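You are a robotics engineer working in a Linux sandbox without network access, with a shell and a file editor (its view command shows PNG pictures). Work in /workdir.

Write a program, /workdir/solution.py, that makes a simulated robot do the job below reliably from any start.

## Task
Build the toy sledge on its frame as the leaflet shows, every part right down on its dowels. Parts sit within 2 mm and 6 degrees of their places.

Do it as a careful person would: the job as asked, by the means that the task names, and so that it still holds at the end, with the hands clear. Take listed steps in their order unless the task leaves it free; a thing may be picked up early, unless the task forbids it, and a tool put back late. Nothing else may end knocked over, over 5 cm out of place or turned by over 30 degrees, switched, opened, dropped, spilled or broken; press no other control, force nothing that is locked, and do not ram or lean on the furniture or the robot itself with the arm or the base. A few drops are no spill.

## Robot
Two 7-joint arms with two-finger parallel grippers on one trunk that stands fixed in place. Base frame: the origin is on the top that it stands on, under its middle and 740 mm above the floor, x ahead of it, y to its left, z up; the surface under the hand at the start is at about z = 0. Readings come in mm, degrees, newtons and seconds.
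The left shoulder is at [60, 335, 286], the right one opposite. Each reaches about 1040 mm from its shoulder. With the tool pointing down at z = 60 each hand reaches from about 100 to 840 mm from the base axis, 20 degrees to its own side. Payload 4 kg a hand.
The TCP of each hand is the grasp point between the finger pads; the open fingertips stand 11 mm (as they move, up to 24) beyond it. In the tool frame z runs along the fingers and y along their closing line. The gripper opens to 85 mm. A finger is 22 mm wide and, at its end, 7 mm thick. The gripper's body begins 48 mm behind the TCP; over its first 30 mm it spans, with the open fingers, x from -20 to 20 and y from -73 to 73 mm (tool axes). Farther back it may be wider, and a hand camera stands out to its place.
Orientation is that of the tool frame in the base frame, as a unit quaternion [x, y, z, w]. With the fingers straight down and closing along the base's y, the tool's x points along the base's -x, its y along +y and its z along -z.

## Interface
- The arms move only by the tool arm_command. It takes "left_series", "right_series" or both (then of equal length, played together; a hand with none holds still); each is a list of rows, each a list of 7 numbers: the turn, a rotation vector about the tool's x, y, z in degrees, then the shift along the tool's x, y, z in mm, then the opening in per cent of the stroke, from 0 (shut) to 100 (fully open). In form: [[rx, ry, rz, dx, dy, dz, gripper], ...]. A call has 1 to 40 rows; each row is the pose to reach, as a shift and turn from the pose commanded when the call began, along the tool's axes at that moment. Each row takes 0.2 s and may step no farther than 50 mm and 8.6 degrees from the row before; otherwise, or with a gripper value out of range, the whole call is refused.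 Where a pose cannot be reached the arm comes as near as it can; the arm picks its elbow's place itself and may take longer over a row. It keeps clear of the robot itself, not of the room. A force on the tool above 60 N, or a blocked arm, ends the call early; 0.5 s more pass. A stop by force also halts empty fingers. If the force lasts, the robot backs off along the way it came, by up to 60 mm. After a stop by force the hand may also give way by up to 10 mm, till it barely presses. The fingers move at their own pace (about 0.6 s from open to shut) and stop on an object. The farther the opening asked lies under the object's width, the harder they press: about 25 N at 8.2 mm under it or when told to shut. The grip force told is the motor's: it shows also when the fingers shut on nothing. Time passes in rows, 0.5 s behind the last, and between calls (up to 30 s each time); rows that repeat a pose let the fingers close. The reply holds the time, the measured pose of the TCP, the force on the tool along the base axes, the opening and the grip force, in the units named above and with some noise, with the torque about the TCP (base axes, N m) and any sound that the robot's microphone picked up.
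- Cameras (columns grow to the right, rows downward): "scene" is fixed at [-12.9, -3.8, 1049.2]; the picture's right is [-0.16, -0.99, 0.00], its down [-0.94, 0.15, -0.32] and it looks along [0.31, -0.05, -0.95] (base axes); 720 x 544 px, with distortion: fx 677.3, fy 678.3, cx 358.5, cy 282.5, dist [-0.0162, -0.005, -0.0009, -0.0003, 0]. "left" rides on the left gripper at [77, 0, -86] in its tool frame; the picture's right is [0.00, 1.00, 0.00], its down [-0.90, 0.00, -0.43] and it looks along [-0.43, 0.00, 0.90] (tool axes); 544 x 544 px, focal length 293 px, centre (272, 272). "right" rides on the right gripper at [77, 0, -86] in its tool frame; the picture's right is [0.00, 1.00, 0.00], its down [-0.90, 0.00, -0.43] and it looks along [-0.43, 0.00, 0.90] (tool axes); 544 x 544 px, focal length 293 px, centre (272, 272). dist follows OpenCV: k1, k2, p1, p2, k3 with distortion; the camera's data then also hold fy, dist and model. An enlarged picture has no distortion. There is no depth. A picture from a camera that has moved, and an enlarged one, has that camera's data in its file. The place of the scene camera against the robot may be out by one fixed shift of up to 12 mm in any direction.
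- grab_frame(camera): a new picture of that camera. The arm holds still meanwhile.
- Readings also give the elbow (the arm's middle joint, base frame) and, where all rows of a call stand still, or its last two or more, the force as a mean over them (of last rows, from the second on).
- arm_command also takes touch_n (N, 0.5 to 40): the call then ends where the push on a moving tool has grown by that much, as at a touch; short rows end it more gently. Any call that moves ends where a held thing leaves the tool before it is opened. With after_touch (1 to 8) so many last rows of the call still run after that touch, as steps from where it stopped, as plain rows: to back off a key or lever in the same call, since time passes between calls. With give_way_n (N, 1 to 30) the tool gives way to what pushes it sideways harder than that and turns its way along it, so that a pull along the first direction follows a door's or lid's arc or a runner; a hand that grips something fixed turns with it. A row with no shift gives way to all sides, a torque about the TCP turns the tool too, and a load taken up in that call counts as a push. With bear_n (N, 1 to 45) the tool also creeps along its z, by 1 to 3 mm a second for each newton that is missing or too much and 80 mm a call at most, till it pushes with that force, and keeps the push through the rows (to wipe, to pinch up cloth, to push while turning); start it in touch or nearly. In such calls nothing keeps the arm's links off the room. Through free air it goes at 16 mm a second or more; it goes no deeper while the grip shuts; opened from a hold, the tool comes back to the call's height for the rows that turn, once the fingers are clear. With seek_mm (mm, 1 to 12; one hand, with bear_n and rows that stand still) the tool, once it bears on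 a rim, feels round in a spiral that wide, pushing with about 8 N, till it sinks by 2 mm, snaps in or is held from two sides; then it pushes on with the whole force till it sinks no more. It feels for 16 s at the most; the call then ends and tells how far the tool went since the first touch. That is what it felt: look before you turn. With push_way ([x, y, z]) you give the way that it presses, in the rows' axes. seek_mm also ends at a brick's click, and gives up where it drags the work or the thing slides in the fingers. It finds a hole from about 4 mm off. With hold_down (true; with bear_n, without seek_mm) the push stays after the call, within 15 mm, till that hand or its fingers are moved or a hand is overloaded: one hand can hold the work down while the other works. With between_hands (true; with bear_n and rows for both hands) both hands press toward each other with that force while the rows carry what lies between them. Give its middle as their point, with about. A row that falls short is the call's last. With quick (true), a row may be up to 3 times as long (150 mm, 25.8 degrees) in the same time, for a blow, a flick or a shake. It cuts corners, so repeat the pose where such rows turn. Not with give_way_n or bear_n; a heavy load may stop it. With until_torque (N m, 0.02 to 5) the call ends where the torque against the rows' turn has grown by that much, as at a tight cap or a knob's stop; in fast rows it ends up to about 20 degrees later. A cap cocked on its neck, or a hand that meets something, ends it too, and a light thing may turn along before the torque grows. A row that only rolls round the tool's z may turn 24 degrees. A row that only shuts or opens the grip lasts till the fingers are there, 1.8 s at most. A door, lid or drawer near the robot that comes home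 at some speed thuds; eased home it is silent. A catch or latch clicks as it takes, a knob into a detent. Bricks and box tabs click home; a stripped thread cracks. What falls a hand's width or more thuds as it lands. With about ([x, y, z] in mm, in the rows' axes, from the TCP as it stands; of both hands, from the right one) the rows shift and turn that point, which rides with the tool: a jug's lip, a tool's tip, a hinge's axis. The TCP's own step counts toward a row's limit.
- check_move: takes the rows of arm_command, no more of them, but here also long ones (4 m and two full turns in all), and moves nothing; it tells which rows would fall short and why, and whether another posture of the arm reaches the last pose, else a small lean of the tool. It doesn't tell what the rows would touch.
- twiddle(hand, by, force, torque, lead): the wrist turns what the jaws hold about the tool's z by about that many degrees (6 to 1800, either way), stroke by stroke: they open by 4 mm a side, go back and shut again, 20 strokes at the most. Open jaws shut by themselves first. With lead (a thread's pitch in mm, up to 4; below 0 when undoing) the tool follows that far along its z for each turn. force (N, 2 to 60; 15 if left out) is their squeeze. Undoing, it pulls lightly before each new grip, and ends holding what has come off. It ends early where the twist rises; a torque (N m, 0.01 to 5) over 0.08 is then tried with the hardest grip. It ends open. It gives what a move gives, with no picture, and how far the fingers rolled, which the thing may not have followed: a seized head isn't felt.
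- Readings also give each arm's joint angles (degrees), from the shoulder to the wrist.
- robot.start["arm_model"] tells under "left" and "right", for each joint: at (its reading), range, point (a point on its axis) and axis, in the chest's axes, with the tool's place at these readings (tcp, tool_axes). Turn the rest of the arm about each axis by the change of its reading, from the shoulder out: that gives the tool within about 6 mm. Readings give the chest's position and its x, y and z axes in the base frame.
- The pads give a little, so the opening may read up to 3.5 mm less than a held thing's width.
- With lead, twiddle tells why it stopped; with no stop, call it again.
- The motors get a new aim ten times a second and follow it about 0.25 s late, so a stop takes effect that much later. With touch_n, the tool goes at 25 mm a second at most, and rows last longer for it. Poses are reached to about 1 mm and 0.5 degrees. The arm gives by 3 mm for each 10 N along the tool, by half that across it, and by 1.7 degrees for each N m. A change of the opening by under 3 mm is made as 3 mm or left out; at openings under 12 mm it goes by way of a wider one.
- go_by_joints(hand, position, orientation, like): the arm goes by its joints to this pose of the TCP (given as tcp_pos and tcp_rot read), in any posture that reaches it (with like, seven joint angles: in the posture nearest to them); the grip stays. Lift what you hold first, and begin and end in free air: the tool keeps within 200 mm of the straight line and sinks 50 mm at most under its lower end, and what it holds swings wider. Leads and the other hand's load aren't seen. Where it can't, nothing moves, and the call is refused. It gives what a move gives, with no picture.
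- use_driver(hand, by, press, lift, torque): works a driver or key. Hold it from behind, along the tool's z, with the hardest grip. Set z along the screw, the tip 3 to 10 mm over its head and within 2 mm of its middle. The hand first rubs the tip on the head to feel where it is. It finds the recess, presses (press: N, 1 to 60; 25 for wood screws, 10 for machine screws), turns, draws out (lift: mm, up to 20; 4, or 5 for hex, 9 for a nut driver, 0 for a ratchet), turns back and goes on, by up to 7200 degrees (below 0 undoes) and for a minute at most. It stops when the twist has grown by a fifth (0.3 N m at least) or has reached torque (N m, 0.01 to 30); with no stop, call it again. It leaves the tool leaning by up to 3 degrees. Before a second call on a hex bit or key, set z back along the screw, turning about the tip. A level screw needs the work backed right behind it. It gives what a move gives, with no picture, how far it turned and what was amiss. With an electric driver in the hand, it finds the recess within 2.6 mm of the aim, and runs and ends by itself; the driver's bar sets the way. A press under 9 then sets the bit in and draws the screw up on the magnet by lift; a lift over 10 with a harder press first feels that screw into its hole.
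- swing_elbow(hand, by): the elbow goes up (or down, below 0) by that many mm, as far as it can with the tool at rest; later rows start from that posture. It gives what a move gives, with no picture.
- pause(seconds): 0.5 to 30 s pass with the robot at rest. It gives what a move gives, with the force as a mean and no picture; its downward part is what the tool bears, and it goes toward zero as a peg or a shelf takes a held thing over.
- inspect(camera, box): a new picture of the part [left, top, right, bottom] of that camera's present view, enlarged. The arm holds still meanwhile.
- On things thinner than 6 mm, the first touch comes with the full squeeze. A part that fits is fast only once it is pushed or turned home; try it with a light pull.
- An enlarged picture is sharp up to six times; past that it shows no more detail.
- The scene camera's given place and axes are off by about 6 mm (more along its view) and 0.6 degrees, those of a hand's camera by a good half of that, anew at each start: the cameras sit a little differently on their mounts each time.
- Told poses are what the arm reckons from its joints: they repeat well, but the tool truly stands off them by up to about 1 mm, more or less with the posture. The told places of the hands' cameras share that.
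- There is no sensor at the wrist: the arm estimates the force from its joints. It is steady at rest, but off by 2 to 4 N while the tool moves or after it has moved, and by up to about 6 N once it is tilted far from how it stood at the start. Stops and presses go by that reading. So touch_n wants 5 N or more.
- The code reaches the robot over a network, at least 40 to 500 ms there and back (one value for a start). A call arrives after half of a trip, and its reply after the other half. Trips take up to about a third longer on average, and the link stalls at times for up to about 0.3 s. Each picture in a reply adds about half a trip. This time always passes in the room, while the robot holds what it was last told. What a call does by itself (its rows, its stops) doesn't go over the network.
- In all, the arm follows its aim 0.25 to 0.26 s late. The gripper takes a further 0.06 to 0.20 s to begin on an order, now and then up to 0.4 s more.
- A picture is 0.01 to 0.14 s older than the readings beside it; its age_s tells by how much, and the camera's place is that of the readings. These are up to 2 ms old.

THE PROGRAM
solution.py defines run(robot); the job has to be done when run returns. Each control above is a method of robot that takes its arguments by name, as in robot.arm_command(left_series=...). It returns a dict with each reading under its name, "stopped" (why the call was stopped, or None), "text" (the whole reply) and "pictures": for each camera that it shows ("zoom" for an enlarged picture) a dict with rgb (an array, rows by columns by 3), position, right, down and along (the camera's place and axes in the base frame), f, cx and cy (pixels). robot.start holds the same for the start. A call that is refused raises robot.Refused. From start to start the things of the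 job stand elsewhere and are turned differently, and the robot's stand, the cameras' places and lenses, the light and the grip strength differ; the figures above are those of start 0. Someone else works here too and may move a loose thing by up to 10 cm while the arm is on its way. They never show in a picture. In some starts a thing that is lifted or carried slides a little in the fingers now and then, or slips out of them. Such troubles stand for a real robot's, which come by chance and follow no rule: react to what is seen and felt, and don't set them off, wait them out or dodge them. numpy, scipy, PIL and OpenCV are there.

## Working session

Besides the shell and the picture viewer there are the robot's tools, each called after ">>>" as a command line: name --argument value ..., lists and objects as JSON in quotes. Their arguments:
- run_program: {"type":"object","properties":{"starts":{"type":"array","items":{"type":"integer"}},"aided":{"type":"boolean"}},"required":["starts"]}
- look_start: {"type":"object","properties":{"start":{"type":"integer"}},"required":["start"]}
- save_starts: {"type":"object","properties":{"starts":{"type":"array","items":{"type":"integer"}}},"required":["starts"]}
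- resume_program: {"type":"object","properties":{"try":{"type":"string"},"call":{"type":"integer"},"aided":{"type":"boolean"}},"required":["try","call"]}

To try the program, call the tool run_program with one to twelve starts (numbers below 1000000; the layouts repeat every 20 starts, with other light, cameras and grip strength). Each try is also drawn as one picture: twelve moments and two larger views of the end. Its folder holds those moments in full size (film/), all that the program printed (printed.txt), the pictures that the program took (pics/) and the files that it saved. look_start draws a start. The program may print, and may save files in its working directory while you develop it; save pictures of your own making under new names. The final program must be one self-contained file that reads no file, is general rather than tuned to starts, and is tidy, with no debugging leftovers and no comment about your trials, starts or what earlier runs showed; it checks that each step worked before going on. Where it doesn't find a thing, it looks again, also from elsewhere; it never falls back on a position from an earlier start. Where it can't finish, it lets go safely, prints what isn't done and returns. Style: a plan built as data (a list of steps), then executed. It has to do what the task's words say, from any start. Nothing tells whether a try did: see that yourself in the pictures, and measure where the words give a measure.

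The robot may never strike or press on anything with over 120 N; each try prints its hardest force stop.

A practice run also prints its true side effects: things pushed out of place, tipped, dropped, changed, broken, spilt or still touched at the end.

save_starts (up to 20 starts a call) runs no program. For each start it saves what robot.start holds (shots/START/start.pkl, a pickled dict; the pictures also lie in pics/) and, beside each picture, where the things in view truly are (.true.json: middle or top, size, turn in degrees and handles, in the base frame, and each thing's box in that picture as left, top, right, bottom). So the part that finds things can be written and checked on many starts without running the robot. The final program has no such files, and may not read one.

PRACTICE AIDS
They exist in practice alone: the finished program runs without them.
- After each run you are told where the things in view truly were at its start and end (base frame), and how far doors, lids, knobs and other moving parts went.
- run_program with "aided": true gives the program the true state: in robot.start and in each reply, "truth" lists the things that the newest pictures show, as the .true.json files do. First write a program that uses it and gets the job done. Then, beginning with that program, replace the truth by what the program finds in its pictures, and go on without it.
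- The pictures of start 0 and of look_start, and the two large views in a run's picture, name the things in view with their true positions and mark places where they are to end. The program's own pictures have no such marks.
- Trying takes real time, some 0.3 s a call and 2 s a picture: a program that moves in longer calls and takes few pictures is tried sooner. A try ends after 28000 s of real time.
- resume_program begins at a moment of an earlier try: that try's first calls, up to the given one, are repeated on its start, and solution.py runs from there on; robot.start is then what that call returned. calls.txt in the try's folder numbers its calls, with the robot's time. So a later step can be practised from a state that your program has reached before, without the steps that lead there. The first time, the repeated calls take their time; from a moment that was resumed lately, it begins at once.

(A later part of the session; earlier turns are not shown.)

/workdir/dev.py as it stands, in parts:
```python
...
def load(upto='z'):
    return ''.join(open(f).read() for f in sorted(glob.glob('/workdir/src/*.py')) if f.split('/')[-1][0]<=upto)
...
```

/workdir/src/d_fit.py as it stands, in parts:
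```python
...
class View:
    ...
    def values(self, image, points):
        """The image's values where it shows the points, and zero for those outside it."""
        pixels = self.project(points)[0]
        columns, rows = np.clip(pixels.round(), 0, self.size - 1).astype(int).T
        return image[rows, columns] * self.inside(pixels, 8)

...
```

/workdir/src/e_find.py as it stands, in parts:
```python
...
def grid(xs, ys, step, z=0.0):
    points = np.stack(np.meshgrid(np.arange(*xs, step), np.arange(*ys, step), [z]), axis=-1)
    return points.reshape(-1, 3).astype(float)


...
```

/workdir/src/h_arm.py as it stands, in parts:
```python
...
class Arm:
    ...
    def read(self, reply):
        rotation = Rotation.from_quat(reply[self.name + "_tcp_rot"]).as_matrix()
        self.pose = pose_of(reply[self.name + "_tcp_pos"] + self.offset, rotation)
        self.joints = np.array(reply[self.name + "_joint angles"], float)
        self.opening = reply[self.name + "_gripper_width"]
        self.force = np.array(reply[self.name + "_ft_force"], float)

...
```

```bash
cd /workdir && cat src/f_kin.py src/g_world.py src/h_arm.py
```

```text
# ----------------------------------------------------------------------------------------------
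# Arm kinematics, many poses at a time
# ----------------------------------------------------------------------------------------------

class Kinematics:
    """An arm's forward and inverse kinematics, for postures with the elbow up."""

    MARGINS = np.array([12, 12, 12, 4, 15, 8, 12])  # kept from the joints' ends

    def __init__(self, model, chest):
        self.at = np.array(model["at"], float)
        self.low, self.high = np.array(model["range"], float).T
        self.axes = unit(model["axis"])
        self.points = np.array(model["point"]) + chest
        axes = Rotation.from_matrix(np.array(model["tool_axes"]).T).as_matrix()
        self.tool = pose_of(np.array(model["tcp"]) + chest, axes)
        self.base = self.points[0] * [1, 1, 0]
        self.crosses = np.array([np.cross(axis, -np.eye(3)) for axis in self.axes])

    def forward(self, joints):
        """For rows of joint angles: the tool's poses, and the joints' points and axes."""
        change = np.radians(np.atleast_2d(joints) - self.at)
        rotation = np.tile(np.eye(3), (len(change), 1, 1))
        shift = np.zeros((len(change), 3))
        points, axes = [], []
        for point, axis, cross, angle in zip(self.points, self.axes, self.crosses, change.T[..., None, None]):
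            points.append(rotation @ point + shift)
            axes.append(rotation @ axis)
            rotation = rotation @ (np.eye(3) + np.sin(angle) * cross + (1 - np.cos(angle)) * cross @ cross)
            shift = points[-1] - rotation @ point
        poses = np.tile(np.eye(4), (len(change), 1, 1))
        poses[:, :3, :3] = rotation @ self.tool[:3, :3]
        poses[:, :3, 3] = rotation @ self.tool[:3, 3] + shift
        return poses, np.stack(points, axis=1), np.stack(axes, axis=1)

    def follow(self, targets, joints, weights=np.ones(7), rounds=12):
        """The joint angles near the given ones that reach the targets, and which of them do."""
        joints = np.array(joints, float)
        for _ in range(rounds):
            poses, points, axes = self.forward(joints)
            spins = Rotation.from_matrix(targets[:, :3, :3] @ poses[:, :3, :3].transpose(0, 2, 1)).as_rotvec()
            errors = np.c_[spins * 200, targets[:, :3, 3] - poses[:, :3, 3]]
            if np.abs(errors).max() < 0.1:
                break
            columns = np.concatenate([axes * 200, np.cross(axes, poses[:, None, :3, 3] - points)], axis=2)
            weighted = columns * weights[:, None]
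            normal = columns.transpose(0, 2, 1) @ weighted + 16 * np.eye(6)
            steps = np.degrees((weighted @ np.linalg.solve(normal, errors[..., None]))[..., 0])
            joints += steps / np.maximum(1, np.abs(steps).max(axis=1, keepdims=True) / 25)
        return joints, np.abs(errors).max(axis=1) < 1.0

    def within_range(self, joints, share=1.0):
        margins = share * self.MARGINS
        return ((joints > self.low + margins) & (joints < self.high - margins)).all(axis=-1)

    def solve(self, targets, swivel=0.0):
        """Joint angles for the targets with the third joint at the swivel, and which are good."""
        targets = np.array(targets).reshape(-1, 4, 4)
        seeds = np.tile([0.0, 25.0, swivel, 100.0, 0.0, 55.0, 0.0], (len(targets), 1))
        wrist_length = np.linalg.norm(self.tool[:3, 3] - self.points[5])
        wrists = targets[:, :3, 3] - wrist_length * targets[:, :3, 2]
        for _ in range(10):
            _, points, axes = self.forward(seeds)
            errors = wrists - points[:, 5]
            columns = np.cross(axes, points[:, 5:6] - points)[:, [0, 1, 3]]
            normal = columns.transpose(0, 2, 1) @ columns + 400 * np.eye(3)
            steps = np.degrees((columns @ np.linalg.solve(normal, errors[..., None]))[..., 0])
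            seeds[:, [0, 1, 3]] += np.clip(steps, -30, 30)
        for joint, column in ((4, 2), (5, 2), (6, 0)):
            poses, _, axes = self.forward(seeds)
            axis, have, want = axes[:, joint], poses[:, :3, column], targets[:, :3, column]
            along = (axis * have).sum(axis=1) * (axis * want).sum(axis=1)
            sine = (axis * np.cross(have, want)).sum(axis=1)
            seeds[:, joint] += np.degrees(np.arctan2(sine, (have * want).sum(axis=1) - along))
        joints, reached = self.follow(targets, seeds, np.array([1, 1, 0, 1, 1, 1, 1.0]))
        joints = (joints + 180) % 360 - 180
        return joints, reached & self.within_range(joints)


# ----------------------------------------------------------------------------------------------
# The hand's own shape, and what is known of the room
# ----------------------------------------------------------------------------------------------

STROKE = 85.0
WRIST_RADIUS, LINK_RADIUS = 46.0, 55.0


def finger_reach(opening):
    """How far the fingertips stand beyond the TCP; the fingers swing on 57 mm links."""
    return np.sqrt(57.0 ** 2 - (opening / 2 - 5.3) ** 2) - 32.5


@functools.lru_cache(maxsize=None)
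def hand_shape(opening):
    """The gripper, its camera and the wrist, in the tool's axes, at a whole-mm opening."""
    half, tip, shut = opening / 2, finger_reach(opening), STROKE - opening
    knuckle = np.array([64 - 0.09 * shut, -87 + 0.28 * shut])
    link = [(half + 0.5, tip - 43), (half + 33.5, tip - 50), (7.5, -80), (35, -95), knuckle + (9, 4), knuckle + (6, -9)]
    finger = [Solid([(side * x, y, z) for side in (-1, 1) for y in (half, half + 7)
                     for x, z in ((11, tip - 38), (11, tip - 4.5), (9.7, tip - 1.3), (6.5, tip))]),
              box((-8, 8), (half + 7, half + 13.5), (tip - 42, tip - 6)),
              Solid([(x, *corner) for x in (-19.5, 19.5) for corner in link]
                    + [(x, y, z) for x in (-14, 14) for y, z in ((half + 1, tip - 36), (half + 13, tip - 34), (half + 33.5, tip - 41))])]
    body = [Solid([(x, side * y, z) for x in (-19, 19) for side in (-1, 1) for y, z in ((20, -48), (42, -80), (38, -100))]),
            turned([(39, -98), (39, -200), (WRIST_RADIUS, -260), (WRIST_RADIUS, -350)], sides=12),
            box((-57, -30), (-18, 18), (-122, -80)), box((35, 84), (-48, 48), (-165, -139))]
    camera = Solid([(x, y, z) for y in (-17, 17) for x, z in ((91, -79), (104, -105), (74, -119), (38, -128), (60, -95))])
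    return Shape(finger + [Solid(solid.points * (1, -1, 1)) for solid in finger] + body + [camera], spacing=8)


@dataclass(eq=False)
class Part:
    kind: Kind
    pose: np.ndarray
    place: np.ndarray = None  # in the frame's axes, once it is built in


def segment_distances(points, start, end):
    along = np.clip((points - start) @ (end - start) / max((end - start) @ (end - start), 1e-9), 0, 1)
    return np.linalg.norm(points - start - along[:, None] * (end - start), axis=1)


class World:
    """Where things are, and how much room a hand has among them."""

    WALLS = ((Y, 400.0), (X, 640.0))  # direction and distance from the board's middle, in its axes
    MAST = [((0, 0, 0), (0, 0, 70), 48), ((-100, 0, 95), (62, 0, 95), 36), ((0, 0, 100), (-190, 0, 900), 20)]
    COLUMNS = Shape([turned([(47, 0), (47, top)], (x, y), 12) for x, y, top in ((60, 330, 290), (60, -330, 290), (0, 0, 90))], spacing=50)

    def __init__(self):
        self.frame = self.board = self.leaflet = None
        self.parts = []
        self.clutter = np.zeros((0, 3))  # points on things that are no part of the kit

    @property
    def built(self):
        return [part for part in self.parts if part.place is not None]

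    @property
    def loose(self):
        return [part for part in self.parts if part.place is None]

    def sledge(self, without=()):
        """The frame with what is built on it, as one shape."""
        return joined([(FRAME, np.eye(4))] + [(part.kind.shape, part.place) for part in self.built if part not in without])

    def move_frame(self, pose):
        self.frame = pose
        for part in self.built:
            part.pose = pose @ part.place

    def things(self, without=()):
        """(shape, pose) of the frame, its jig and the parts."""
        things = [(part.kind.shape, part.pose) for part in self.parts if part not in without]
        if self.frame is not None:
            things += [(FRAME, self.frame), (RUNNERS, self.frame)]
        if self.board is not None:
            things.append((JIG, self.board))
        return things

    def blockers(self, without=()):
        """(solid, pose) of all that may hide a part from a camera."""
        fixtures = [(self.COLUMNS, np.eye(4))] + [(LEAFLET, self.leaflet)] * (self.leaflet is not None)
        return [pair for shape, pose in self.things(without) + fixtures for pair in shape.at(pose)]

    def past_board(self, points):
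        """How far outside the board's outline the points are; below zero over it."""
        return (np.abs(carry(inverse(self.board), points)[..., :2]) - (400, 165)).max(axis=-1)

    def ground(self, points):
        return np.where(self.past_board(points) < 0, BOARD_TOP, 0.0)

    def spots(self, centre, reach, step):
        """A grid on the table and the board round a point."""
        points = grid(*np.add.outer(centre[:2], (-1, 1)) + np.multiply.outer(np.ones(2) * reach, (-1, 1)), step)
        return points + np.outer(self.ground(points), Z)

    def above_ground(self, points):
        """How far the points are from the table and the board."""
        if self.board is None:
            return points[:, 2] - BOARD_TOP
        return np.minimum(points[:, 2], np.maximum(self.past_board(points), points[:, 2] - BOARD_TOP))

    def from_fixtures(self, points, capsules):
        """How far the points are from the walls, the leaflet, the mast and some capsules."""
        distances = [segment_distances(points, np.array(start, float), np.array(end, float)) - radius
                     for start, end, radius in self.MAST + capsules]
        if self.board is not None:
            local = carry(inverse(self.board), points)
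            distances += [distance - local @ direction for direction, distance in self.WALLS]
        if self.leaflet is not None:
            distances.append(LEAFLET.solids[0].distance(carry(inverse(self.leaflet), points)))
        return np.min(distances, axis=0)


class Surroundings:
    """What one hand has to keep clear of at the moment."""

    FIXTURE_MARGIN = 8.0

    def __init__(self, world, capsules, without=(), level=0.0):
        self.world, self.capsules, self.level = world, capsules, level
        self.cloud = np.vstack([world.clutter] + [carry(pose, shape.cloud) for shape, pose in world.things(without)])

    def room(self, pose, shapes):
        """The least distance of the shapes, given in the tool's axes, from (things, the ground)."""
        own = np.vstack([shape.cloud for shape in shapes])
        points = carry(pose, own)
        things = min(40.0, self.world.from_fixtures(points, self.capsules).min() - self.FIXTURE_MARGIN)
        local = carry(inverse(pose), self.cloud)
        local = local[((local > own.min(0) - 25) & (local < own.max(0) + 25)).all(axis=1)]
        for solid in (solid for shape in shapes for solid in shape.solids):
            near = local[np.linalg.norm(local - solid.centre, axis=1) < solid.radius + 25]
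            if len(near):
                things = min(things, solid.distance(near).min())
        return things, self.world.above_ground(points).min() - self.level


# ----------------------------------------------------------------------------------------------
# Moving an arm, and looking through its camera
# ----------------------------------------------------------------------------------------------

class Setback(Exception):
    """Something did not go as planned; the step may be tried again."""


def camera_of(picture):
    axes = np.c_[picture["right"], picture["down"], picture["along"]]
    return pose_of(picture["position"], Rotation.from_matrix(axes).as_matrix())


def between(start, end, stride=40.0, spin=7.8):
    """Evenly spaced poses on the straight way from start to end, the end included."""
    distance, angle = gap_between(start, end)
    count = max(1, int(np.ceil(max(distance / stride, angle / spin))))
    step = step_between(start, end)
    return [nudged(start, step * k / count) for k in range(1, count + 1)]


class Arm:
    PICTURE = 544
    TRANSIT_LEVELS = (90.0, 130.0, 185.0, 290.0)  # of the lowest point of the hand and its load
    TRANSIT_MARGIN = 18.0

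    def __init__(self, robot, name, world):
        self.robot, self.name, self.world, self.other = robot, name, world, None
        self.kinematics = Kinematics(robot.start["arm_model"][name], np.array(robot.start["chest position"]))
        self.side = np.sign(self.kinematics.base[1])
        self.offset = np.zeros(3)  # from the told places to the true ones
        self.read(robot.start)
        self.aim = self.pose  # the commanded pose
        self.asked = STROKE  # the commanded opening
        self.load = None  # (part, its pose in the tool's axes)
        picture = robot.start["pictures"][name]
        self.lens = picture["f"], np.array([picture["cx"], picture["cy"]])
        self.mounts = [inverse(self.pose) @ camera_of(picture)]  # the told camera in the tool's axes
        self.correction = np.eye(4)  # the true camera in the told one's axes
        self.parked = False

    def read(self, reply):
        rotation = Rotation.from_quat(reply[self.name + "_tcp_rot"]).as_matrix()
        self.pose = pose_of(reply[self.name + "_tcp_pos"] + self.offset, rotation)
        self.joints = np.array(reply[self.name + "_joint angles"], float)
        self.opening = reply[self.name + "_gripper_width"]
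        self.force = np.array(reply[self.name + "_ft_force"], float)

    # Looking

    @property
    def mount(self):
        steps = [step_between(self.mounts[0], mount) for mount in self.mounts]
        return nudged(self.mounts[0], np.median(steps, axis=0))

    def calibrate(self, correction, offset):
        self.correction, self.offset = correction, offset
        self.pose, self.aim = shifted(self.pose, offset), shifted(self.aim, offset)

    def view_of(self, picture, opening=None):
        told = shifted(camera_of(picture), self.offset)
        hand = hand_shape(round(self.opening if opening is None else opening))
        return View(picture, told @ self.correction, hand.at(told @ inverse(self.mount))[:-1])

    def look(self, points=None, margin=12.0):
        """A picture, enlarged to show the points and so many mm round them."""
        if points is None:
            picture = self.robot.grab_frame(camera=self.name)["pictures"][self.name]
        else:
            focal, middle = self.lens
            local = carry(inverse(self.pose @ self.mount @ self.correction), points)
            depth = np.maximum(local[:, 2:], 30)
            pixels = np.clip(local[:, :2] / depth * focal + middle, 0, self.PICTURE)
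            half = np.clip(np.ptp(pixels, axis=0).max() / 2 + margin * focal / np.median(depth), 48, self.PICTURE / 2)
            centre = np.clip((pixels.min(0) + pixels.max(0)) / 2, half, self.PICTURE - half)
            frame = [int(value) for value in np.r_[centre - half, centre + half]]
            picture = self.robot.inspect(camera=self.name, box=frame)["pictures"]["zoom"]
        self.mounts.append(inverse(self.pose) @ shifted(camera_of(picture), self.offset))
        return self.view_of(picture)

    def viewpoint(self, target, distance, axes, offset=10.0):
        """The tool pose with these axes that sees the target so many degrees clear of the middle
        of the picture, on the side away from the fingers."""
        mount = self.mount
        ray = axes @ mount[:3, :3] @ turn(X, offset) @ Z
        return pose_of(np.asarray(target) - distance * ray - axes @ mount[:3, 3], axes)

    # Room

    def capsules(self):
        """The arm and its hand as (start, end, radius)."""
        points = self.kinematics.forward(self.joints)[1][0]
        chain = [self.kinematics.base, points[1], points[3], points[5]]
        hand = (carry(self.pose, (20, 0, -140)), carry(self.pose, (10, 0, -40)), 90.0)
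        return [(a, b, LINK_RADIUS) for a, b in zip(chain, chain[1:])] + [(points[5], hand[0], LINK_RADIUS), hand]

    def surroundings(self, without=(), level=0.0):
        base = self.kinematics.base
        column = [(base, base + (0, 0, 200), 44.0), (base + (0, 0, 260), base + (0, 0, 300), 60.0)]
        held = [self.load[0]] if self.load else []
        return Surroundings(self.world, column + self.other.capsules(), [*without, *held], level)

    def shapes(self, opening=None, load=None):
        """The hand and its load in the tool's axes."""
        shapes = [hand_shape(round(self.opening if opening is None else opening))]
        load = load or self.load
        if load:
            corners = load[0].kind.shape.corners
            shapes.append(Shape([Solid(carry(load[1], box(*zip(corners.min(0), corners.max(0))).points))], spacing=4))
        return shapes

    def posture_is_good(self, joints, share=1.0):
        """Whether each posture is within range, away from a straight wrist, and clear of the room."""
        joints = np.atleast_2d(joints)
        points = self.kinematics.forward(joints)[1]
        links = [points[:, 3] + along * (points[:, end] - points[:, 3]) for end, along in ((5, 0), (5, 0.5), (5, 1), (1, 0.4))]
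        capsules = self.other.capsules()
        clear = np.min([self.world.from_fixtures(link, capsules) for link in links], axis=0) > LINK_RADIUS + 12 * share
        return clear & self.kinematics.within_range(joints, share) & (joints[:, 5] > 14 * share) & (points[:, 3, 2] > 400)

    def postures(self, targets):
        """A good posture for each target, or NaN where there is none."""
        targets = np.array(targets).reshape(-1, 4, 4)
        found = np.full((len(targets), 7), np.nan)
        for swivel in (0.0, 25.0, -25.0):
            left = np.flatnonzero(np.isnan(found[:, 0]))
            if len(left):
                joints, reached = self.kinematics.solve(targets[left], swivel)
                good = reached & self.posture_is_good(joints)
                found[left[good]] = joints[good]
        return found

    def rehearse(self, poses, joints):
        """The posture in which rows through the poses would end, or None if they would not do."""
        track = [np.atleast_2d(joints)]
        for pose in poses:
            joints, reached = self.kinematics.follow(pose[None], track[-1])
            if not reached[0]:
                return None
            track.append(joints)
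        good = self.posture_is_good(np.vstack(track), 0.4)
        return track[-1][0] if good[-1] and good[good.argmax():].all() and good.argmax() < 4 else None

    # Moving

    def command(self, poses, opening=None, **options):
        """Runs rows through the poses; returns why they were stopped, if they were."""
        self.parked = False
        self.asked = self.asked if opening is None else float(np.clip(opening, 0, STROKE))
        poses = list(poses)
        while poses:
            rows = []
            for pose in poses[:40]:
                local = inverse(self.aim) @ pose
                spin = Rotation.from_matrix(local[:3, :3]).as_rotvec(degrees=True)
                if rows and (np.linalg.norm(spin) > 175 or np.linalg.norm(spin - rows[-1][:3]) > 8.55):
                    break
                rows.append([*spin.tolist(), *local[:3, 3].tolist(), self.asked / STROKE * 100])
            reply = self.robot.arm_command(**{self.name + "_series": rows}, **options)
            self.read(reply)
            self.aim, poses = poses[len(rows) - 1], poses[len(rows):]
            if reply["stopped"]:
                self.aim = self.pose
                return reply["stopped"]
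        return None

    def glide(self, poses, opening=None):
        """Runs rows through free air."""
        stopped = self.command(poses, opening)
        if not stopped and gap_between(self.aim, self.pose)[0] > 2.0:
            stopped = self.command([self.aim] * 2)
        distance, angle = gap_between(self.aim, self.pose)
        if stopped or distance > 4.0 or angle > 3.0:
            self.aim = self.pose
            raise Setback(f"the {self.name} arm did not get where it was sent ({stopped or 'it fell short'})")
        self.aim = nudged(self.aim, 0.2 * step_between(self.aim, self.pose))

    def move(self, target, opening=None, stride=30.0):
        """A short straight move."""
        self.glide(between(self.aim, target, stride), opening)

    def by_joints(self, target, joints):
        self.parked = False
        try:
            reply = self.robot.go_by_joints(hand=self.name, position=(target[:3, 3] - self.offset).tolist(), like=joints.tolist(),
                                            orientation=Rotation.from_matrix(target[:3, :3]).as_quat().tolist())
        except self.robot.Refused:
            return False
        self.read(reply)
        self.aim = self.pose
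        if reply["stopped"]:
            raise Setback(f"the {self.name} arm was stopped on its way ({reply['stopped']})")
        return True

    def raised(self, pose, level, shapes):
        """The pose drawn back, mostly upward, till the shapes are above the level."""
        way = unit(Z - 0.6 * pose[:3, 2])
        lowest = min(carry(pose, shape.corners)[:, 2].min() for shape in shapes)
        return shifted(pose, way * max(0.0, level - lowest) / way[2])

    def is_clear(self, poses, around, shapes):
        """Whether the way through the poses is clear; toward its ends it may be as tight as they are."""
        poses = [poses[0]] + [pose for a, b in zip(poses, poses[1:]) for pose in between(a, b, 21)]
        gone = np.cumsum([0] + [np.dot(gap_between(a, b), (1, 2)) for a, b in zip(poses, poses[1:])])
        first, last = (min(around.room(pose, shapes)) - 1 for pose in (poses[0], poses[-1]))
        needs = np.minimum(self.TRANSIT_MARGIN, np.minimum(first + 0.1 * gone, last + 0.1 * (gone[-1] - gone)))
        return all(min(around.room(pose, shapes)) >= need for pose, need in zip(poses[1:-1], needs[1:-1]))

    def travel(self, target, opening=None, then=()):
        """Goes to the target clear of everything, in a posture that allows the poses to follow."""
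        shapes = self.shapes(max(self.opening, opening or 0))
        around = self.surroundings()
        onward = [pose for a, b in zip([target, *then], then) for pose in between(a, b)]
        direct = between(self.aim, target)
        if (gap_between(self.aim, target)[0] < 130 and self.rehearse(direct + onward, self.joints) is not None
                and self.is_clear([self.aim] + direct, around, shapes)):
            return self.glide(direct, opening)
        for level in self.TRANSIT_LEVELS:
            leave, arrive = self.raised(self.aim, level, shapes), self.raised(target, level, shapes)
            up, down = between(self.aim, leave, 30), between(arrive, target, 30)
            first, last = self.rehearse(up, self.joints), self.postures([arrive])[0]
            if first is None or np.isnan(last[0]):
                continue
            across = self.way_between(first, last, leave, arrive)
            if not self.is_clear([self.aim] + up + across + down, around, shapes):
                continue
            ends = self.rehearse(across + down + onward, first)
            if ends is not None and abs(ends[2]) < 65:
                return self.glide(up + across + down, opening)
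            if self.rehearse(down + onward, last) is not None:
                self.glide(up, opening)
                if self.by_joints(arrive, last):
                    return self.glide(down)
        raise Setback(f"the {self.name} arm found no clear way")

    def way_between(self, first, last, leave, arrive):
        """The tool's poses, a row apart, as the joints go evenly from one posture to the other."""
        shares = np.linspace(0, 1, 121)
        dense = self.kinematics.forward(first + shares[:, None] * (last - first))[0]
        misses = step_between(dense[0], leave), step_between(dense[-1], arrive)
        dense = [nudged(pose, (1 - share) * misses[0] + share * misses[1]) for pose, share in zip(dense, shares)]
        effort = np.cumsum([0] + [max(np.divide(gap_between(a, b), (44, 7.6))) for a, b in zip(dense, dense[1:])])
        marks = np.interp(np.linspace(0, effort[-1], int(effort[-1]) + 2)[1:], effort, np.arange(len(dense)))
        lower = np.minimum(marks.astype(int), len(dense) - 2)
        return [nudged(dense[k], (mark - k) * step_between(dense[k], dense[k + 1])) for k, mark in zip(lower, marks)]

    def visit(self, targets, opening=None):
        """Travels to the first of the targets that it can; returns whether there was one."""
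        around, shapes = self.surroundings(), self.shapes(opening)
        for target, joints in zip(targets, self.postures(targets)):
            if not np.isnan(joints[0]) and min(around.room(target, shapes)) > 10:
                try:
                    self.travel(target, opening)
                    return True
                except Setback:
                    continue
        return False

    def park(self):
        """Takes the hand to its own side, out of the other one's way."""
        if not self.parked:
            axes = [pointing_down(heading(-self.pose[:3, 0])), pointing_down(90 * self.side), pointing_down(180)]
            spots = [self.kinematics.base + (x, y * self.side, 250) for x, y in ((300, 110), (330, 30), (330, -30))]
            if not self.visit([pose_of(spot, rotation) for spot in spots for rotation in axes]):
                raise Setback(f"the {self.name} arm found no place to wait")
            self.parked = True
```

```bash
cd /workdir && cat src/i_grasp.py dev.py; cat t3.py; cat exp.py
```

```text
# ----------------------------------------------------------------------------------------------
# Choosing how to take a part and where to bring it
# ----------------------------------------------------------------------------------------------

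PITCHES = (0, 15, 30, 40, 50, -15, -30, -40)
APPROACH = 35.0  # the hand waits so far back from a part before it takes it
HOVER = 6.0  # a part waits so far above the tips of its dowels
LEAST_ROOM = 1.2


@dataclass(eq=False)
class Way:
    """How an arm takes a part and where it lets go of it."""
    arm: Arm
    hold: Hold
    grip: np.ndarray  # the part in the tool's axes
    grasp: np.ndarray  # the tool as it takes the part
    cost: float
    opening: float = STROKE  # as it comes
    goal: np.ndarray = None  # the part as it is let go
    release: float = STROKE  # the opening then
    final: bool = True  # whether the goal is its place on the sledge

    @property
    def ready(self):
        return self.grasp @ pose_of((0, 0, -APPROACH))


def closing_lines(part, hold):
    """(direction, cost) of the lines along which the fingers could close on the part as it lies."""
    if hold.axis is None and part.pose[2, 2] > 0.98:
        return [(turn(Z, yaw) @ X, 0.0) for yaw in range(0, 360, 15)]
    line = unit(np.cross(part.pose[:3, 2] + 1e-6 * X, Z)) if hold.axis is None else part.pose[:3, :3] @ hold.axis
    lines = [(line, 0.0)] if abs(line[2]) < 0.6 else []
    if lines and abs(line[2]) > 0.08:
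        lines += [(unit(line * (1, 1, share)), cost) for share, cost in ((0.5, 3.0), (0, 5.0))]
    return [(sign * line, cost) for line, cost in lines for sign in (1, -1)]


def grasps(arm, part, hold):
    """The ways to hold the part that keep the fingertips off the ground, nothing else checked."""
    tip = finger_reach(hold.width)
    fingers = hand_shape(round(hold.width + 7)).solids
    tips = np.vstack([solid.points for solid in fingers[0:2] + fingers[3:5]])
    for (line, extra), pitch, point in itertools.product(closing_lines(part, hold), PITCHES, hold.points):
        down = unit(line[2] * line - Z)
        axes = np.c_[np.cross(line, down), line, down] @ turn(Y, pitch)
        for depth, aside in itertools.product(hold.depths, (0, 2.5, 4.5)):
            tool = pose_of(carry(part.pose, point) - axes @ (-aside * np.sign(pitch), 0, tip - depth), axes)
            if arm.world.above_ground(carry(tool, tips)).min() > 1.7:
                cost = extra + abs(pitch - hold.pitch) / 15 + abs(point[0]) / 6 + (hold.depths[0] - depth) / 2 + aside / 9
                yield Way(arm, hold, inverse(tool) @ part.pose, tool, cost)
                break


def opening_for(around, poses, width, margins):
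    """The widest opening that has room at the poses, and what its tightness costs; else None."""
    for margin in margins:
        things, ground = np.min([around.room(pose, [hand_shape(round(width + margin))]) for pose in poses], axis=0)
        if things > (3.0 if margin > margins[-1] else LEAST_ROOM) and ground > 0.8:
            return width + margin, (margins[0] - margin) / 6 + max(0, 7 - things) / 3
    return None


def effort(arm, start, ends):
    """The cost of going from one posture to each of some others, and of working in these."""
    kinematics = arm.kinematics
    spare = np.minimum(ends - kinematics.low, kinematics.high - ends) - kinematics.MARGINS
    return np.abs(ends - start).max(axis=1) / 120 + np.clip(1 - spare / 15, 0, 1).sum(axis=1) + np.abs(ends[:, 2]) / 30


def takings(arm, part, holds):
    """The ways in which the arm can take the part, with their postures, the cheapest first."""
    ways = [way for hold in holds for way in grasps(arm, part, hold)]
    if not ways:
        return
    postures = arm.postures([way.grasp for way in ways])
    costs = np.array([way.cost for way in ways]) + effort(arm, arm.joints, postures)
    around = arm.surroundings()
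    for k in np.argsort(costs)[:np.isfinite(costs).sum()]:
        way = ways[k]
        poses = [way.grasp, way.grasp @ pose_of((0, 0, -APPROACH / 2)), way.ready]
        room = opening_for(around, poses, way.hold.width, (18, 12, 7))
        if room and np.isfinite(arm.postures([way.ready, shifted(way.grasp, 40 * Z)])).all():
            way.opening, way.cost = room[0], costs[k] + room[1]
            yield way, postures[k]


def deliver(way, part, posture, goals, rise, final):
    """The way completed with the best of the (pose, cost) goals that the arm can serve, or None."""
    arm = way.arm
    tools = np.array([goal for goal, _ in goals]) @ inverse(way.grip)
    leans = np.degrees(np.arccos(np.clip(-tools[:, 2, 2], -1, 1)))
    postures = np.full((len(tools), 7), np.nan)
    postures[leans < 105] = arm.postures(tools[leans < 105])
    camera_below = np.maximum(0, -tools[:, 2, 0])
    costs = np.array([cost for _, cost in goals]) + effort(arm, posture, postures) + np.maximum(0, leans - 30) / 15 + 4 * camera_below
    around, best = arm.surroundings([part]), None
    for k in np.argsort(costs)[:np.isfinite(costs).sum()]:
        if best and way.cost + costs[k] > best.cost:
            break
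        above = shifted(tools[k], rise * Z)
        room = opening_for(around, [tools[k], above], way.hold.width, (12, 7))
        if room and np.isfinite(arm.postures([above])).all() and (not best or way.cost + costs[k] + room[1] < best.cost):
            best = replace(way, cost=way.cost + costs[k] + room[1], goal=goals[k][0], release=room[0], final=final)
    return best


def best_way(arm, part, holds, goals, rise, final):
    best, served = None, 0
    for way, posture in itertools.islice(takings(arm, part, holds), 40):
        if served == 5 or best and way.cost > best.cost:
            break
        way = deliver(way, part, posture, goals, rise, final)
        served += way is not None
        if way and (not best or way.cost < best.cost):
            best = way
    return best


def sledge_goals(world, kind, place):
    """The poses in which a part of the kind fills the place."""
    turns = kind.likenesses or yawed(np.eye(3), 0, 360, 15)
    return [(world.frame @ place @ pose_of(rotation=rotation), 0.0) for rotation in turns]


def staging_goals(arm, part):
    """Poses on free spots of the board in which the part would be easier to take than it is now."""
    world, kind = arm.world, part.kind
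    spots = carry(world.board, grid((-380, 381), (-140, 141), 20))
    others = np.vstack([carry(pose, shape.cloud) for shape, pose in world.things([part])])
    free = cKDTree(others[:, :2]).query(spots[:, :2])[0] - kind.shape.radius
    costs = np.maximum(0, 60 - free) / 15 + np.linalg.norm(spots[:, :2] - (380, 200 * arm.side), axis=1) / 80
    costs[(free < 12) | (world.past_board(spots) > -kind.shape.radius - 5)] = np.inf
    now = part.pose[:3, :3]
    upright = max((now @ likeness for likeness in kind.likenesses or [np.eye(3)]), key=lambda rotation: rotation[2, 2])
    righting = Rotation.from_matrix(swing(upright[:, 2], Z)).as_rotvec()
    goals = []
    for _ in range(3):
        k = costs.argmin()
        for share in kind.rightings * int(np.isfinite(costs[k])):
            for rotation in yawed(Rotation.from_rotvec(share * righting).as_matrix() @ now, 0, 360, 30):
                middle = spots[k] + Z * resting_height(kind.shape, rotation)
                # A part that stays lying is best taken next with its top toward the arm's far side.
                awkward = 0.0 if share else 2 - 2 * rotation[:, 2] @ unit((middle - arm.kinematics.base) * (1, 1, 0))
                goals.append((pose_of(middle - rotation @ kind.shape.centre, rotation), costs[k] + 14 * (1 - share) + awkward))
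        costs[np.linalg.norm(spots - spots[k], axis=1) < 70] = np.inf
    return goals
import glob, pickle, sys, os
os.environ["OPENBLAS_NUM_THREADS"]=os.environ["OMP_NUM_THREADS"]="1"
import cv2; cv2.setNumThreads(1)
import numpy as np
np.set_printoptions(precision=2,suppress=True,linewidth=200)
def load(upto='z'):
    return ''.join(open(f).read() for f in sorted(glob.glob('/workdir/src/*.py')) if f.split('/')[-1][0]<=upto)
EXTRA='''
def told(p): return pose_of(p['position'], Rotation.from_matrix(np.c_[p['right'],p['down'],p['along']]).as_matrix())
def draw(view, items, blockers=(), up=1):
    im=np.ascontiguousarray(view.rgb[:,:,::-1]).copy()
    if up!=1: im=cv2.resize(im,None,fx=up,fy=up,interpolation=cv2.INTER_CUBIC)
    for shape,pose in items:
        m=EdgeMatches(shape,pose,view,blockers,1.0)
        if not m.count: continue
        r,w=m.residuals(pose,0.35)
        for p,rr,ww,o in zip(m.pixels,r,w,m.outline):
            ok=ww>0 and abs(rr)<max(0.35,1/m.scale)
            c=(0,255,0) if ok else ((255,0,255) if o else (255,160,0))
            cv2.circle(im,tuple(np.round(((p+0.5)*up-0.5)*16).astype(int)),12,c,-1,cv2.LINE_AA,4)
    return im
def sheet(ims,path,cols=3,size=None):
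    ims=[cv2.resize(i,(size,size)) if size else i for i in ims]
    ims=ims+[ims[0]*0]*(-len(ims)%cols)
    cv2.imwrite(path,np.vstack([np.hstack(ims[i:i+cols]) for i in range(0,len(ims),cols)]))
'''
def into(g,upto='z'):
    g.setdefault('__name__','__main__')
    exec(compile(load(upto)+EXTRA,'src','exec'),g)
EXTRA+='''
import pickle,time
def survey_log(s,run='007'):
    d=pickle.load(open(f'/workdir/runs/{run}_start{s}/log.pkl','rb')); return d['log'],d['truth']
def log_view(e,corr=np.eye(4)):
    v=View(e['pic'],e['told']@corr,hand_shape(round(e['opening'])).at(e['tool'])[:-1]); v.told,v.tool=e['told'],e['tool']; v.tag=e['tag']; v.arm=e['hand']; return v
'''
from t2 import *
import sys
KINDS=[WHITE_SLAT,RED_SLAT,RAIL,BACK_REST,POST,KNOB]
NAME={'white slat':'deck slat','red slat':'deck slat','side rail':'side rail','back rest':'back rest','post':'turned post','knob':'glitter knob'}
def true_world(tr):
    w=World(); T={t['name']:t for t in tr}
    b=T['sledge kit board']['centre']; w.board=pose_of([b[0],b[1],9],turn(Z,-90)); w.frame=w.board@FRAME_ON_BOARD
    l=T['sledge leaflet']; w.leaflet=pose_of([l['centre'][0]-96,l['centre'][1],0],turn(Z,l['yaw']+90)); return w
if __name__=='__main__':
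  for s in map(int,sys.argv[1:]):
    L,tr=survey_log(s); w=true_world(tr)
    for e in L:
        if e['tag']=='cal': continue
        v=log_view(e); out=[]; t0=time.time()
        for k in KINDS:
            for lie in [np.eye(3)]+(k.other_lies if k is POST else []):
                up=lie is not None and lie[2,2]>0.9
                yaws=[0] if k.round and up else np.arange(0,360,10) if k.round else np.arange(0,180,3)
                h=-((k.shape.corners-k.shape.centre)@lie[2]).min()
                sp=grid((-20,660),(-620,620),2.0); sp[:,2]=w.ground(sp)+h
                f=search(k.shape,k.colour,[turn(Z,y)@lie for y in yaws],sp,v,w.blockers()+LEAFLET.at(w.leaflet))
                C=np.array([t['centre'] for t in tr if t['name']==NAME[k.name] and (k is not POST or (t['centre'][2]>20)==up)]).reshape(-1,3)
                r=[]
                for sc,p in f:
                    d=np.linalg.norm(C-carry(p,k.shape.centre),axis=1).min() if len(C) else 99
                    r.append(('%d'%(sc*100))+('' if d<12 else 'x'))
                if r: out.append(k.name[:2]+('' if up else 'L')+':'+','.join(r))
        print(s,e['hand'][0],e['tag'],' '.join(out),'%.1fs'%(time.time()-t0))

import pickle,time
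np.set_printoptions(precision=1,suppress=True,linewidth=200)
def run(robot):
    w=World(); arms=[Arm(robot,n,w) for n in('left','right')]; arms[0].other,arms[1].other=arms[1],arms[0]
    tr={t['name']:t for t in robot.start['truth']}
    b=tr['sledge kit board']['centre']; w.board=pose_of([b[0],b[1],9],turn(Z,-90)); w.frame=w.board@FRAME_ON_BOARD
    l=tr['sledge leaflet']; w.leaflet=pose_of([l['centre'][0]-96,l['centre'][1],0],turn(Z,l['yaw']+90))
    log=[]; bad=[]
    def keep(a,v,tag):
        log.append(dict(tag=tag,hand=a.name,pic=dict(rgb=v.rgb,f=v.focal,cx=v.middle[0]+.5,cy=v.middle[1]+.5),told=v.told,tool=v.tool,opening=a.opening,joints=a.joints))
    def cam(a,p,yaw,pitch):
        R=pointing_down(yaw,pitch); return pose_of(np.array(p)-R@a.mount[:3,3],R)
    for a in arms: keep(a,a.view_of(robot.start['pictures'][a.name]),'start')
    for a in arms[::-1]:
        a.other.park(); s=a.side
        for yaw,pitch in [(0,0),(90,35),(180,-10),(270,30)]:
            T=[a.viewpoint(w.frame[:3,3],d,pointing_down(s*(yaw-dy),pitch)) for d in (200,240) for dy in (0,20)]
            if a.visit(T): keep(a,a.look(carry(w.frame,FRAME.corners)),'cal')
            else: bad.append((a.name,yaw))
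        for tag,T in [('wide',[cam(a,[b[0]+140,b[1]+s*280,400],180,0)]),('near',[cam(a,[310,s*190,300],180,-5)]),('outer',[cam(a,[310,s*y,300],180,-5) for y in (450,400,350)])]:
            if a.name=='left' and tag!='wide': continue
            if not a.visit(T): bad.append((a.name,tag)); continue
            keep(a,a.look(),tag)
            if tag!='wide':
                keep(a,a.view_of(robot.inspect(camera=a.name,box=[122,100,422,400])['pictures']['zoom']),tag+'z')
    print('bad',bad)
    pickle.dump(dict(log=log,truth=robot.start['truth']),open('log.pkl','wb'))
```

View /workdir/start0/pics/000_scene.png

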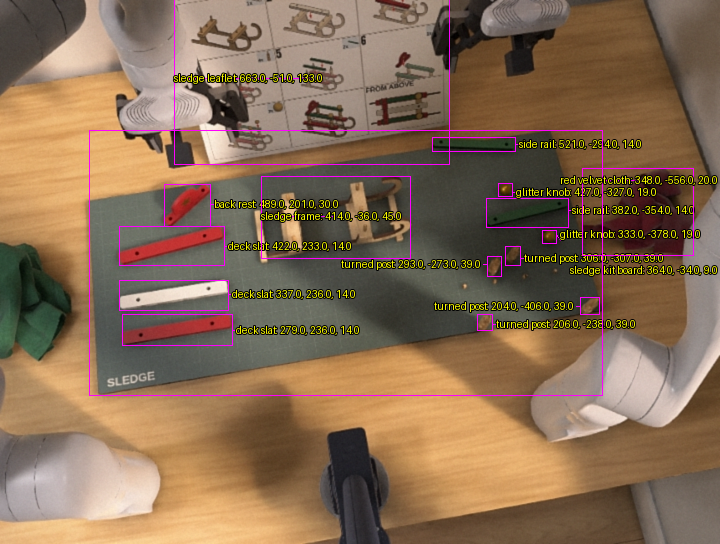

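```bash
cd /workdir && cat t2.py t6.py t9.py; ls shots/0 shots/0/pics runs runs/007_start22; python3 -c "
import json
for t in json.load(open('shots/0/pics/000_scene.true.json')): print(t)" | cut -c1-330
```

```text
import dev,json; dev.into(globals())
def start_views(s):
    st=pickle.load(open(f'shots/{s}/start.pkl','rb')); out=[]; tr={}
    for h in('left','right'):
        p=st['pictures'][h]; tool=pose_of(st[h+'_tcp_pos'],Rotation.from_quat(st[h+'_tcp_rot']).as_matrix())
        v=View(p,told(p),hand_shape(85).at(tool)[:-1]); v.told=v.camera; v.tool=tool; v.arm=h; v.tag='start'; out.append(v)
    for c in('left','right','scene'):
        for t in json.load(open(f'shots/{s}/pics/000_{c}.true.json'))['things']: tr[t['name'],tuple(t.get('centre',()))]=t
    return out,list(tr.values())
def cases():
    for s in range(20): yield (s,*start_views(s))
    for s in (22,26,27,29,30,34,36,37):
        L,t=survey_log(s); yield s,[log_view(e) for e in L],t
if __name__=='__main__':
  rows={}
  for s,vs,tr in cases():
    b=[t for t in tr if t['name']=='sledge kit board'][0]['centre']
    for v in vs:
        if v.tag=='cal': continue
        im=np.log(cv2.GaussianBlur(v.rgb.astype(np.float32),(0,0),1)+6)
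        g=np.array([[b[0]+x,b[1]+y,9] for x in range(-150,151,20) for y in range(-380,381,20)],float); g=g[v.shows(g)]
        if len(g)<20: continue
        ref=np.median(sample(im,v.project(g)[0][None])[0],0)
        rows.setdefault('ref',[]).append([ref[0]-ref[1],ref[1]-ref[2],ref[1]])
        def add(n,p,sub=True):
            p=np.array(p,float).reshape(-1,3); p=p[v.shows(p)]
            if len(p):
                c=sample(im,v.project(p)[0][None])[0]-ref
                rows.setdefault(n,[]).extend(np.c_[c[:,0]-c[:,1],c[:,1]-c[:,2],c[:,1]].tolist())
        add('board',g[::7])
        add('table',[[b[0]-200,b[1]+y,0] for y in(-150,-100,100,150)]+[[b[0]+178,b[1]+y,0] for y in(-380,380)])
        add('beam',[[b[0]+50+x,b[1]+11+y,57] for x in(-18,18) for y in(-56,56)])
        k=0
        for t in tr:
            c=np.array(t.get('centre',[0,0,0]))
            if t['name'] in('deck slat','side rail'):
                d=turn(Z,t['yaw'])@X; P=[c+d*q+[0,0,4] for q in(-35,0,35)]
                if t['name']=='side rail': add('green',P)
                else:
                    add('tmp',P)
                    for r in rows.pop('tmp',[]): rows.setdefault('red' if r[0]>0.36 else 'white',[]).append(r)
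            if t['name']=='glitter knob': add('gold',[c+[x,y,2] for x in(-4,4) for y in(-4,4)])
            if t['name']=='turned post' and c[2]>35: add('post',[c-[0,0,8]])
            if t['name']=='red velvet cloth': add('cloth',[c+[x,y,0] for x in(-20,20) for y in(-20,20)])
  for n,r in rows.items():
    r=np.array(r); print(n,len(r)); print(np.percentile(r,[1,5,25,50,75,95,99],axis=0).T)
from t3 import *
CAL=pickle.load(open('tmp/cal.pkl','rb'))
def cal_views(s):
    L,tr=survey_log(s); w=true_world(tr); vs=[]
    for e in L:
        C,F=CAL[s,e['hand']]; v=log_view(e,C); v.camera=shifted(v.camera,w.frame[:3,3]-F[:3,3]); vs.append(v)
    return vs,tr,w
COLS=Shape([turned([(47,0),(47,290)],(60,y),12) for y in(-330,330)]+[turned([(48,0),(48,90)],(0,0),12)])
if __name__=='__main__':
  for s in (22,26,27,29,30,34,36,37):
    vs,tr,w=cal_views(s)
    for tags in (('start','wide'),('wide','near','outer'),('wide','nearz','outerz')):
        V=[v for v in vs if v.arm=='right' and v.tag in tags]; out=[]; t0=time.time(); k=POST
        for lie in [np.eye(3)]+k.other_lies:
            up=lie[2,2]>0.9
            yaws=[0] if up else np.arange(0,360,10)
            h=-((k.shape.corners-k.shape.centre)@lie[2]).min()
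            sp=grid((-20,420),(-560,0),2.0); sp[:,2]=w.ground(sp)+h
            f=search(k.shape,k.colour,[turn(Z,y)@lie for y in yaws],sp,V,w.blockers()+LEAFLET.at(w.leaflet)+COLS.at(np.eye(4)))
            C=np.array([t['centre'] for t in tr if t['name']==NAME[k.name] and (t['centre'][2]>20)==up]).reshape(-1,3)
            r=[]
            for sc,p in f:
                d=np.linalg.norm(C-carry(p,k.shape.centre),axis=1).min() if len(C) else 99
                r.append(('%d'%(sc*100))+('' if d<12 else 'x'))
            out.append(('U' if up else 'L')+str(len(C))+':'+','.join(r))
        print(s,tags[-1],' '.join(out),'%.1fs'%(time.time()-t0))
from t6 import *
COUNT=dict(zip(KINDS,(1,2,2,1,4,2)))
for k in KINDS: k.sure=0.25 if k is POST else 0.4
for s in (22,26,27,29,30,34,36,37):
    vs,tr,w=cal_views(s); t0=time.time(); out=[]
    sp=grid((-20,660),(-620,620),2.0); sp[:,2]=w.ground(sp)
    for k in [WHITE_SLAT,RED_SLAT,RAIL,BACK_REST,KNOB,POST]:
        V=[v for v in vs if v.tag in (('start','wide') if k is not POST else sys.argv[1].split(','))and (k is not POST or v.arm=='right')]; r=[]
        if len(sys.argv)>2 and k is not POST:
            w.parts+=[Part(k,pose_of(np.array(t['centre'])-k.shape.centre,turn(Z,t['yaw']))) for t in tr if t['name']==NAME[k.name]]; continue
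        for i in range(COUNT[k]+1):
            sc,p=likeliest(k,sp,V,w.blockers()+LEAFLET.at(w.leaflet)+COLS.at(np.eye(4)))
            if p is None: r.append('-'); break
            C=np.array([t['centre'] for t in tr if t['name']==NAME[k.name]])
            d=np.linalg.norm(C-carry(p,k.shape.centre),axis=1).min()
            r.append('%d'%(sc*100)+('L' if p[2,2]<0.9 else '')+('(%.0f)'%d if d<12 else 'x'))
            if i<COUNT[k]: w.parts.append(Part(k,p))
        out.append(k.name[:2]+':'+','.join(r))
    print(s,' '.join(out),'%.0fs'%(time.time()-t0),flush=True)
runs:
002_start0
003_start0
004_start0
005_start0
006_start14
006_start19
007_start22
007_start26
007_start27
007_start29
007_start30
007_start34
007_start36
007_start37

runs/007_start22:
calls.txt
film
film.png
log.pkl
pics
printed.txt
solution.py

shots/0:
pics
start.pkl

shots/0/pics:
000_left.json
000_left.png
000_left.true.json
000_right.json
000_right.png
000_right.true.json
000_scene.json
000_scene.png
000_scene.true.json
time_s
things
```

```bash
cd /workdir && python3 - <<'E'
import re
p='src/g_world.py'; s=open(p).read()
s=s.replace("""        points = grid(*np.add.outer(centre[:2], (-1, 1)) + np.multiply.outer(np.ones(2) * reach, (-1, 1)), step)
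""","""        points = grid(*np.c_[centre[:2] - reach, centre[:2] + reach], step)
""")
open(p,'w').write(s)
E
python3 - <<'E'
import json
for s in (2,6,7,9,10,16):
    T={}
    for c in('left','right','scene'):
        for t in json.load(open(f'/workdir/shots/{s}/pics/000_{c}.true.json'))['things']: T[t['name'],tuple(t.get('centre',()))]=t
    for t in T.values():
        if t.get('tilt',0)>3: print(s,{k:v for k,v in t.items() if k!='box'})
print([ (t['name'],t['yaw'],t['size']) for t in T.values()])
E
```

```text
2 {'name': 'deck slat', 'centre': [181.0, 219.0, 11.0], 'size': [170.0, 20.0, 9.0], 'yaw': -57.0, 'tilt': 7, 'foot_top_z': [0.0, 23.0]}
2 {'name': 'turned post', 'centre': [162.0, -333.0, 7.0], 'size': [15.0, 15.0, 60.0], 'yaw': 96.0, 'tilt': 91, 'foot_top_z': [-2.0, 16.0]}
6 {'name': 'turned post', 'centre': [144.0, -414.0, 7.0], 'size': [15.0, 15.0, 60.0], 'yaw': -19.0, 'tilt': 91, 'foot_top_z': [-2.0, 16.0]}
7 {'name': 'deck slat', 'centre': [196.0, 265.0, 13.0], 'size': [170.0, 20.0, 9.0], 'yaw': 126.0, 'tilt': 9, 'foot_top_z': [0.0, 27.0]}
7 {'name': 'turned post', 'centre': [168.0, -199.0, 7.0], 'size': [15.0, 15.0, 60.0], 'yaw': -92.0, 'tilt': 91, 'foot_top_z': [-2.0, 16.0]}
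9 {'name': 'glitter knob', 'centre': [567.0, -407.0, 10.0], 'size': [22.0, 22.0, 19.0], 'yaw': -41.0, 'tilt': 147, 'foot_top_z': [-6.0, 25.0]}
10 {'name': 'turned post', 'centre': [168.0, -194.0, 7.0], 'size': [15.0, 15.0, 60.0], 'yaw': 98.0, 'tilt': 91, 'foot_top_z': [-4.0, 18.0]}
10 {'name': 'back rest', 'centre': [542.0, 333.0, 28.0], 'size': [92.0, 15.0, 41.0], 'yaw': -29.0, 'tilt': 10, 'foot_top_z': [0.0, 55.0]}
16 {'name': 'deck slat', 'centre': [145.0, 214.0, 12.0], 'size': [170.0, 20.0, 9.0], 'yaw': -83.0, 'tilt': 22, 'foot_top_z': [0.0, 25.0]}Traceback (most recent call last):
  File "<stdin>", line 8, in <module>
KeyError: 'yaw'
```

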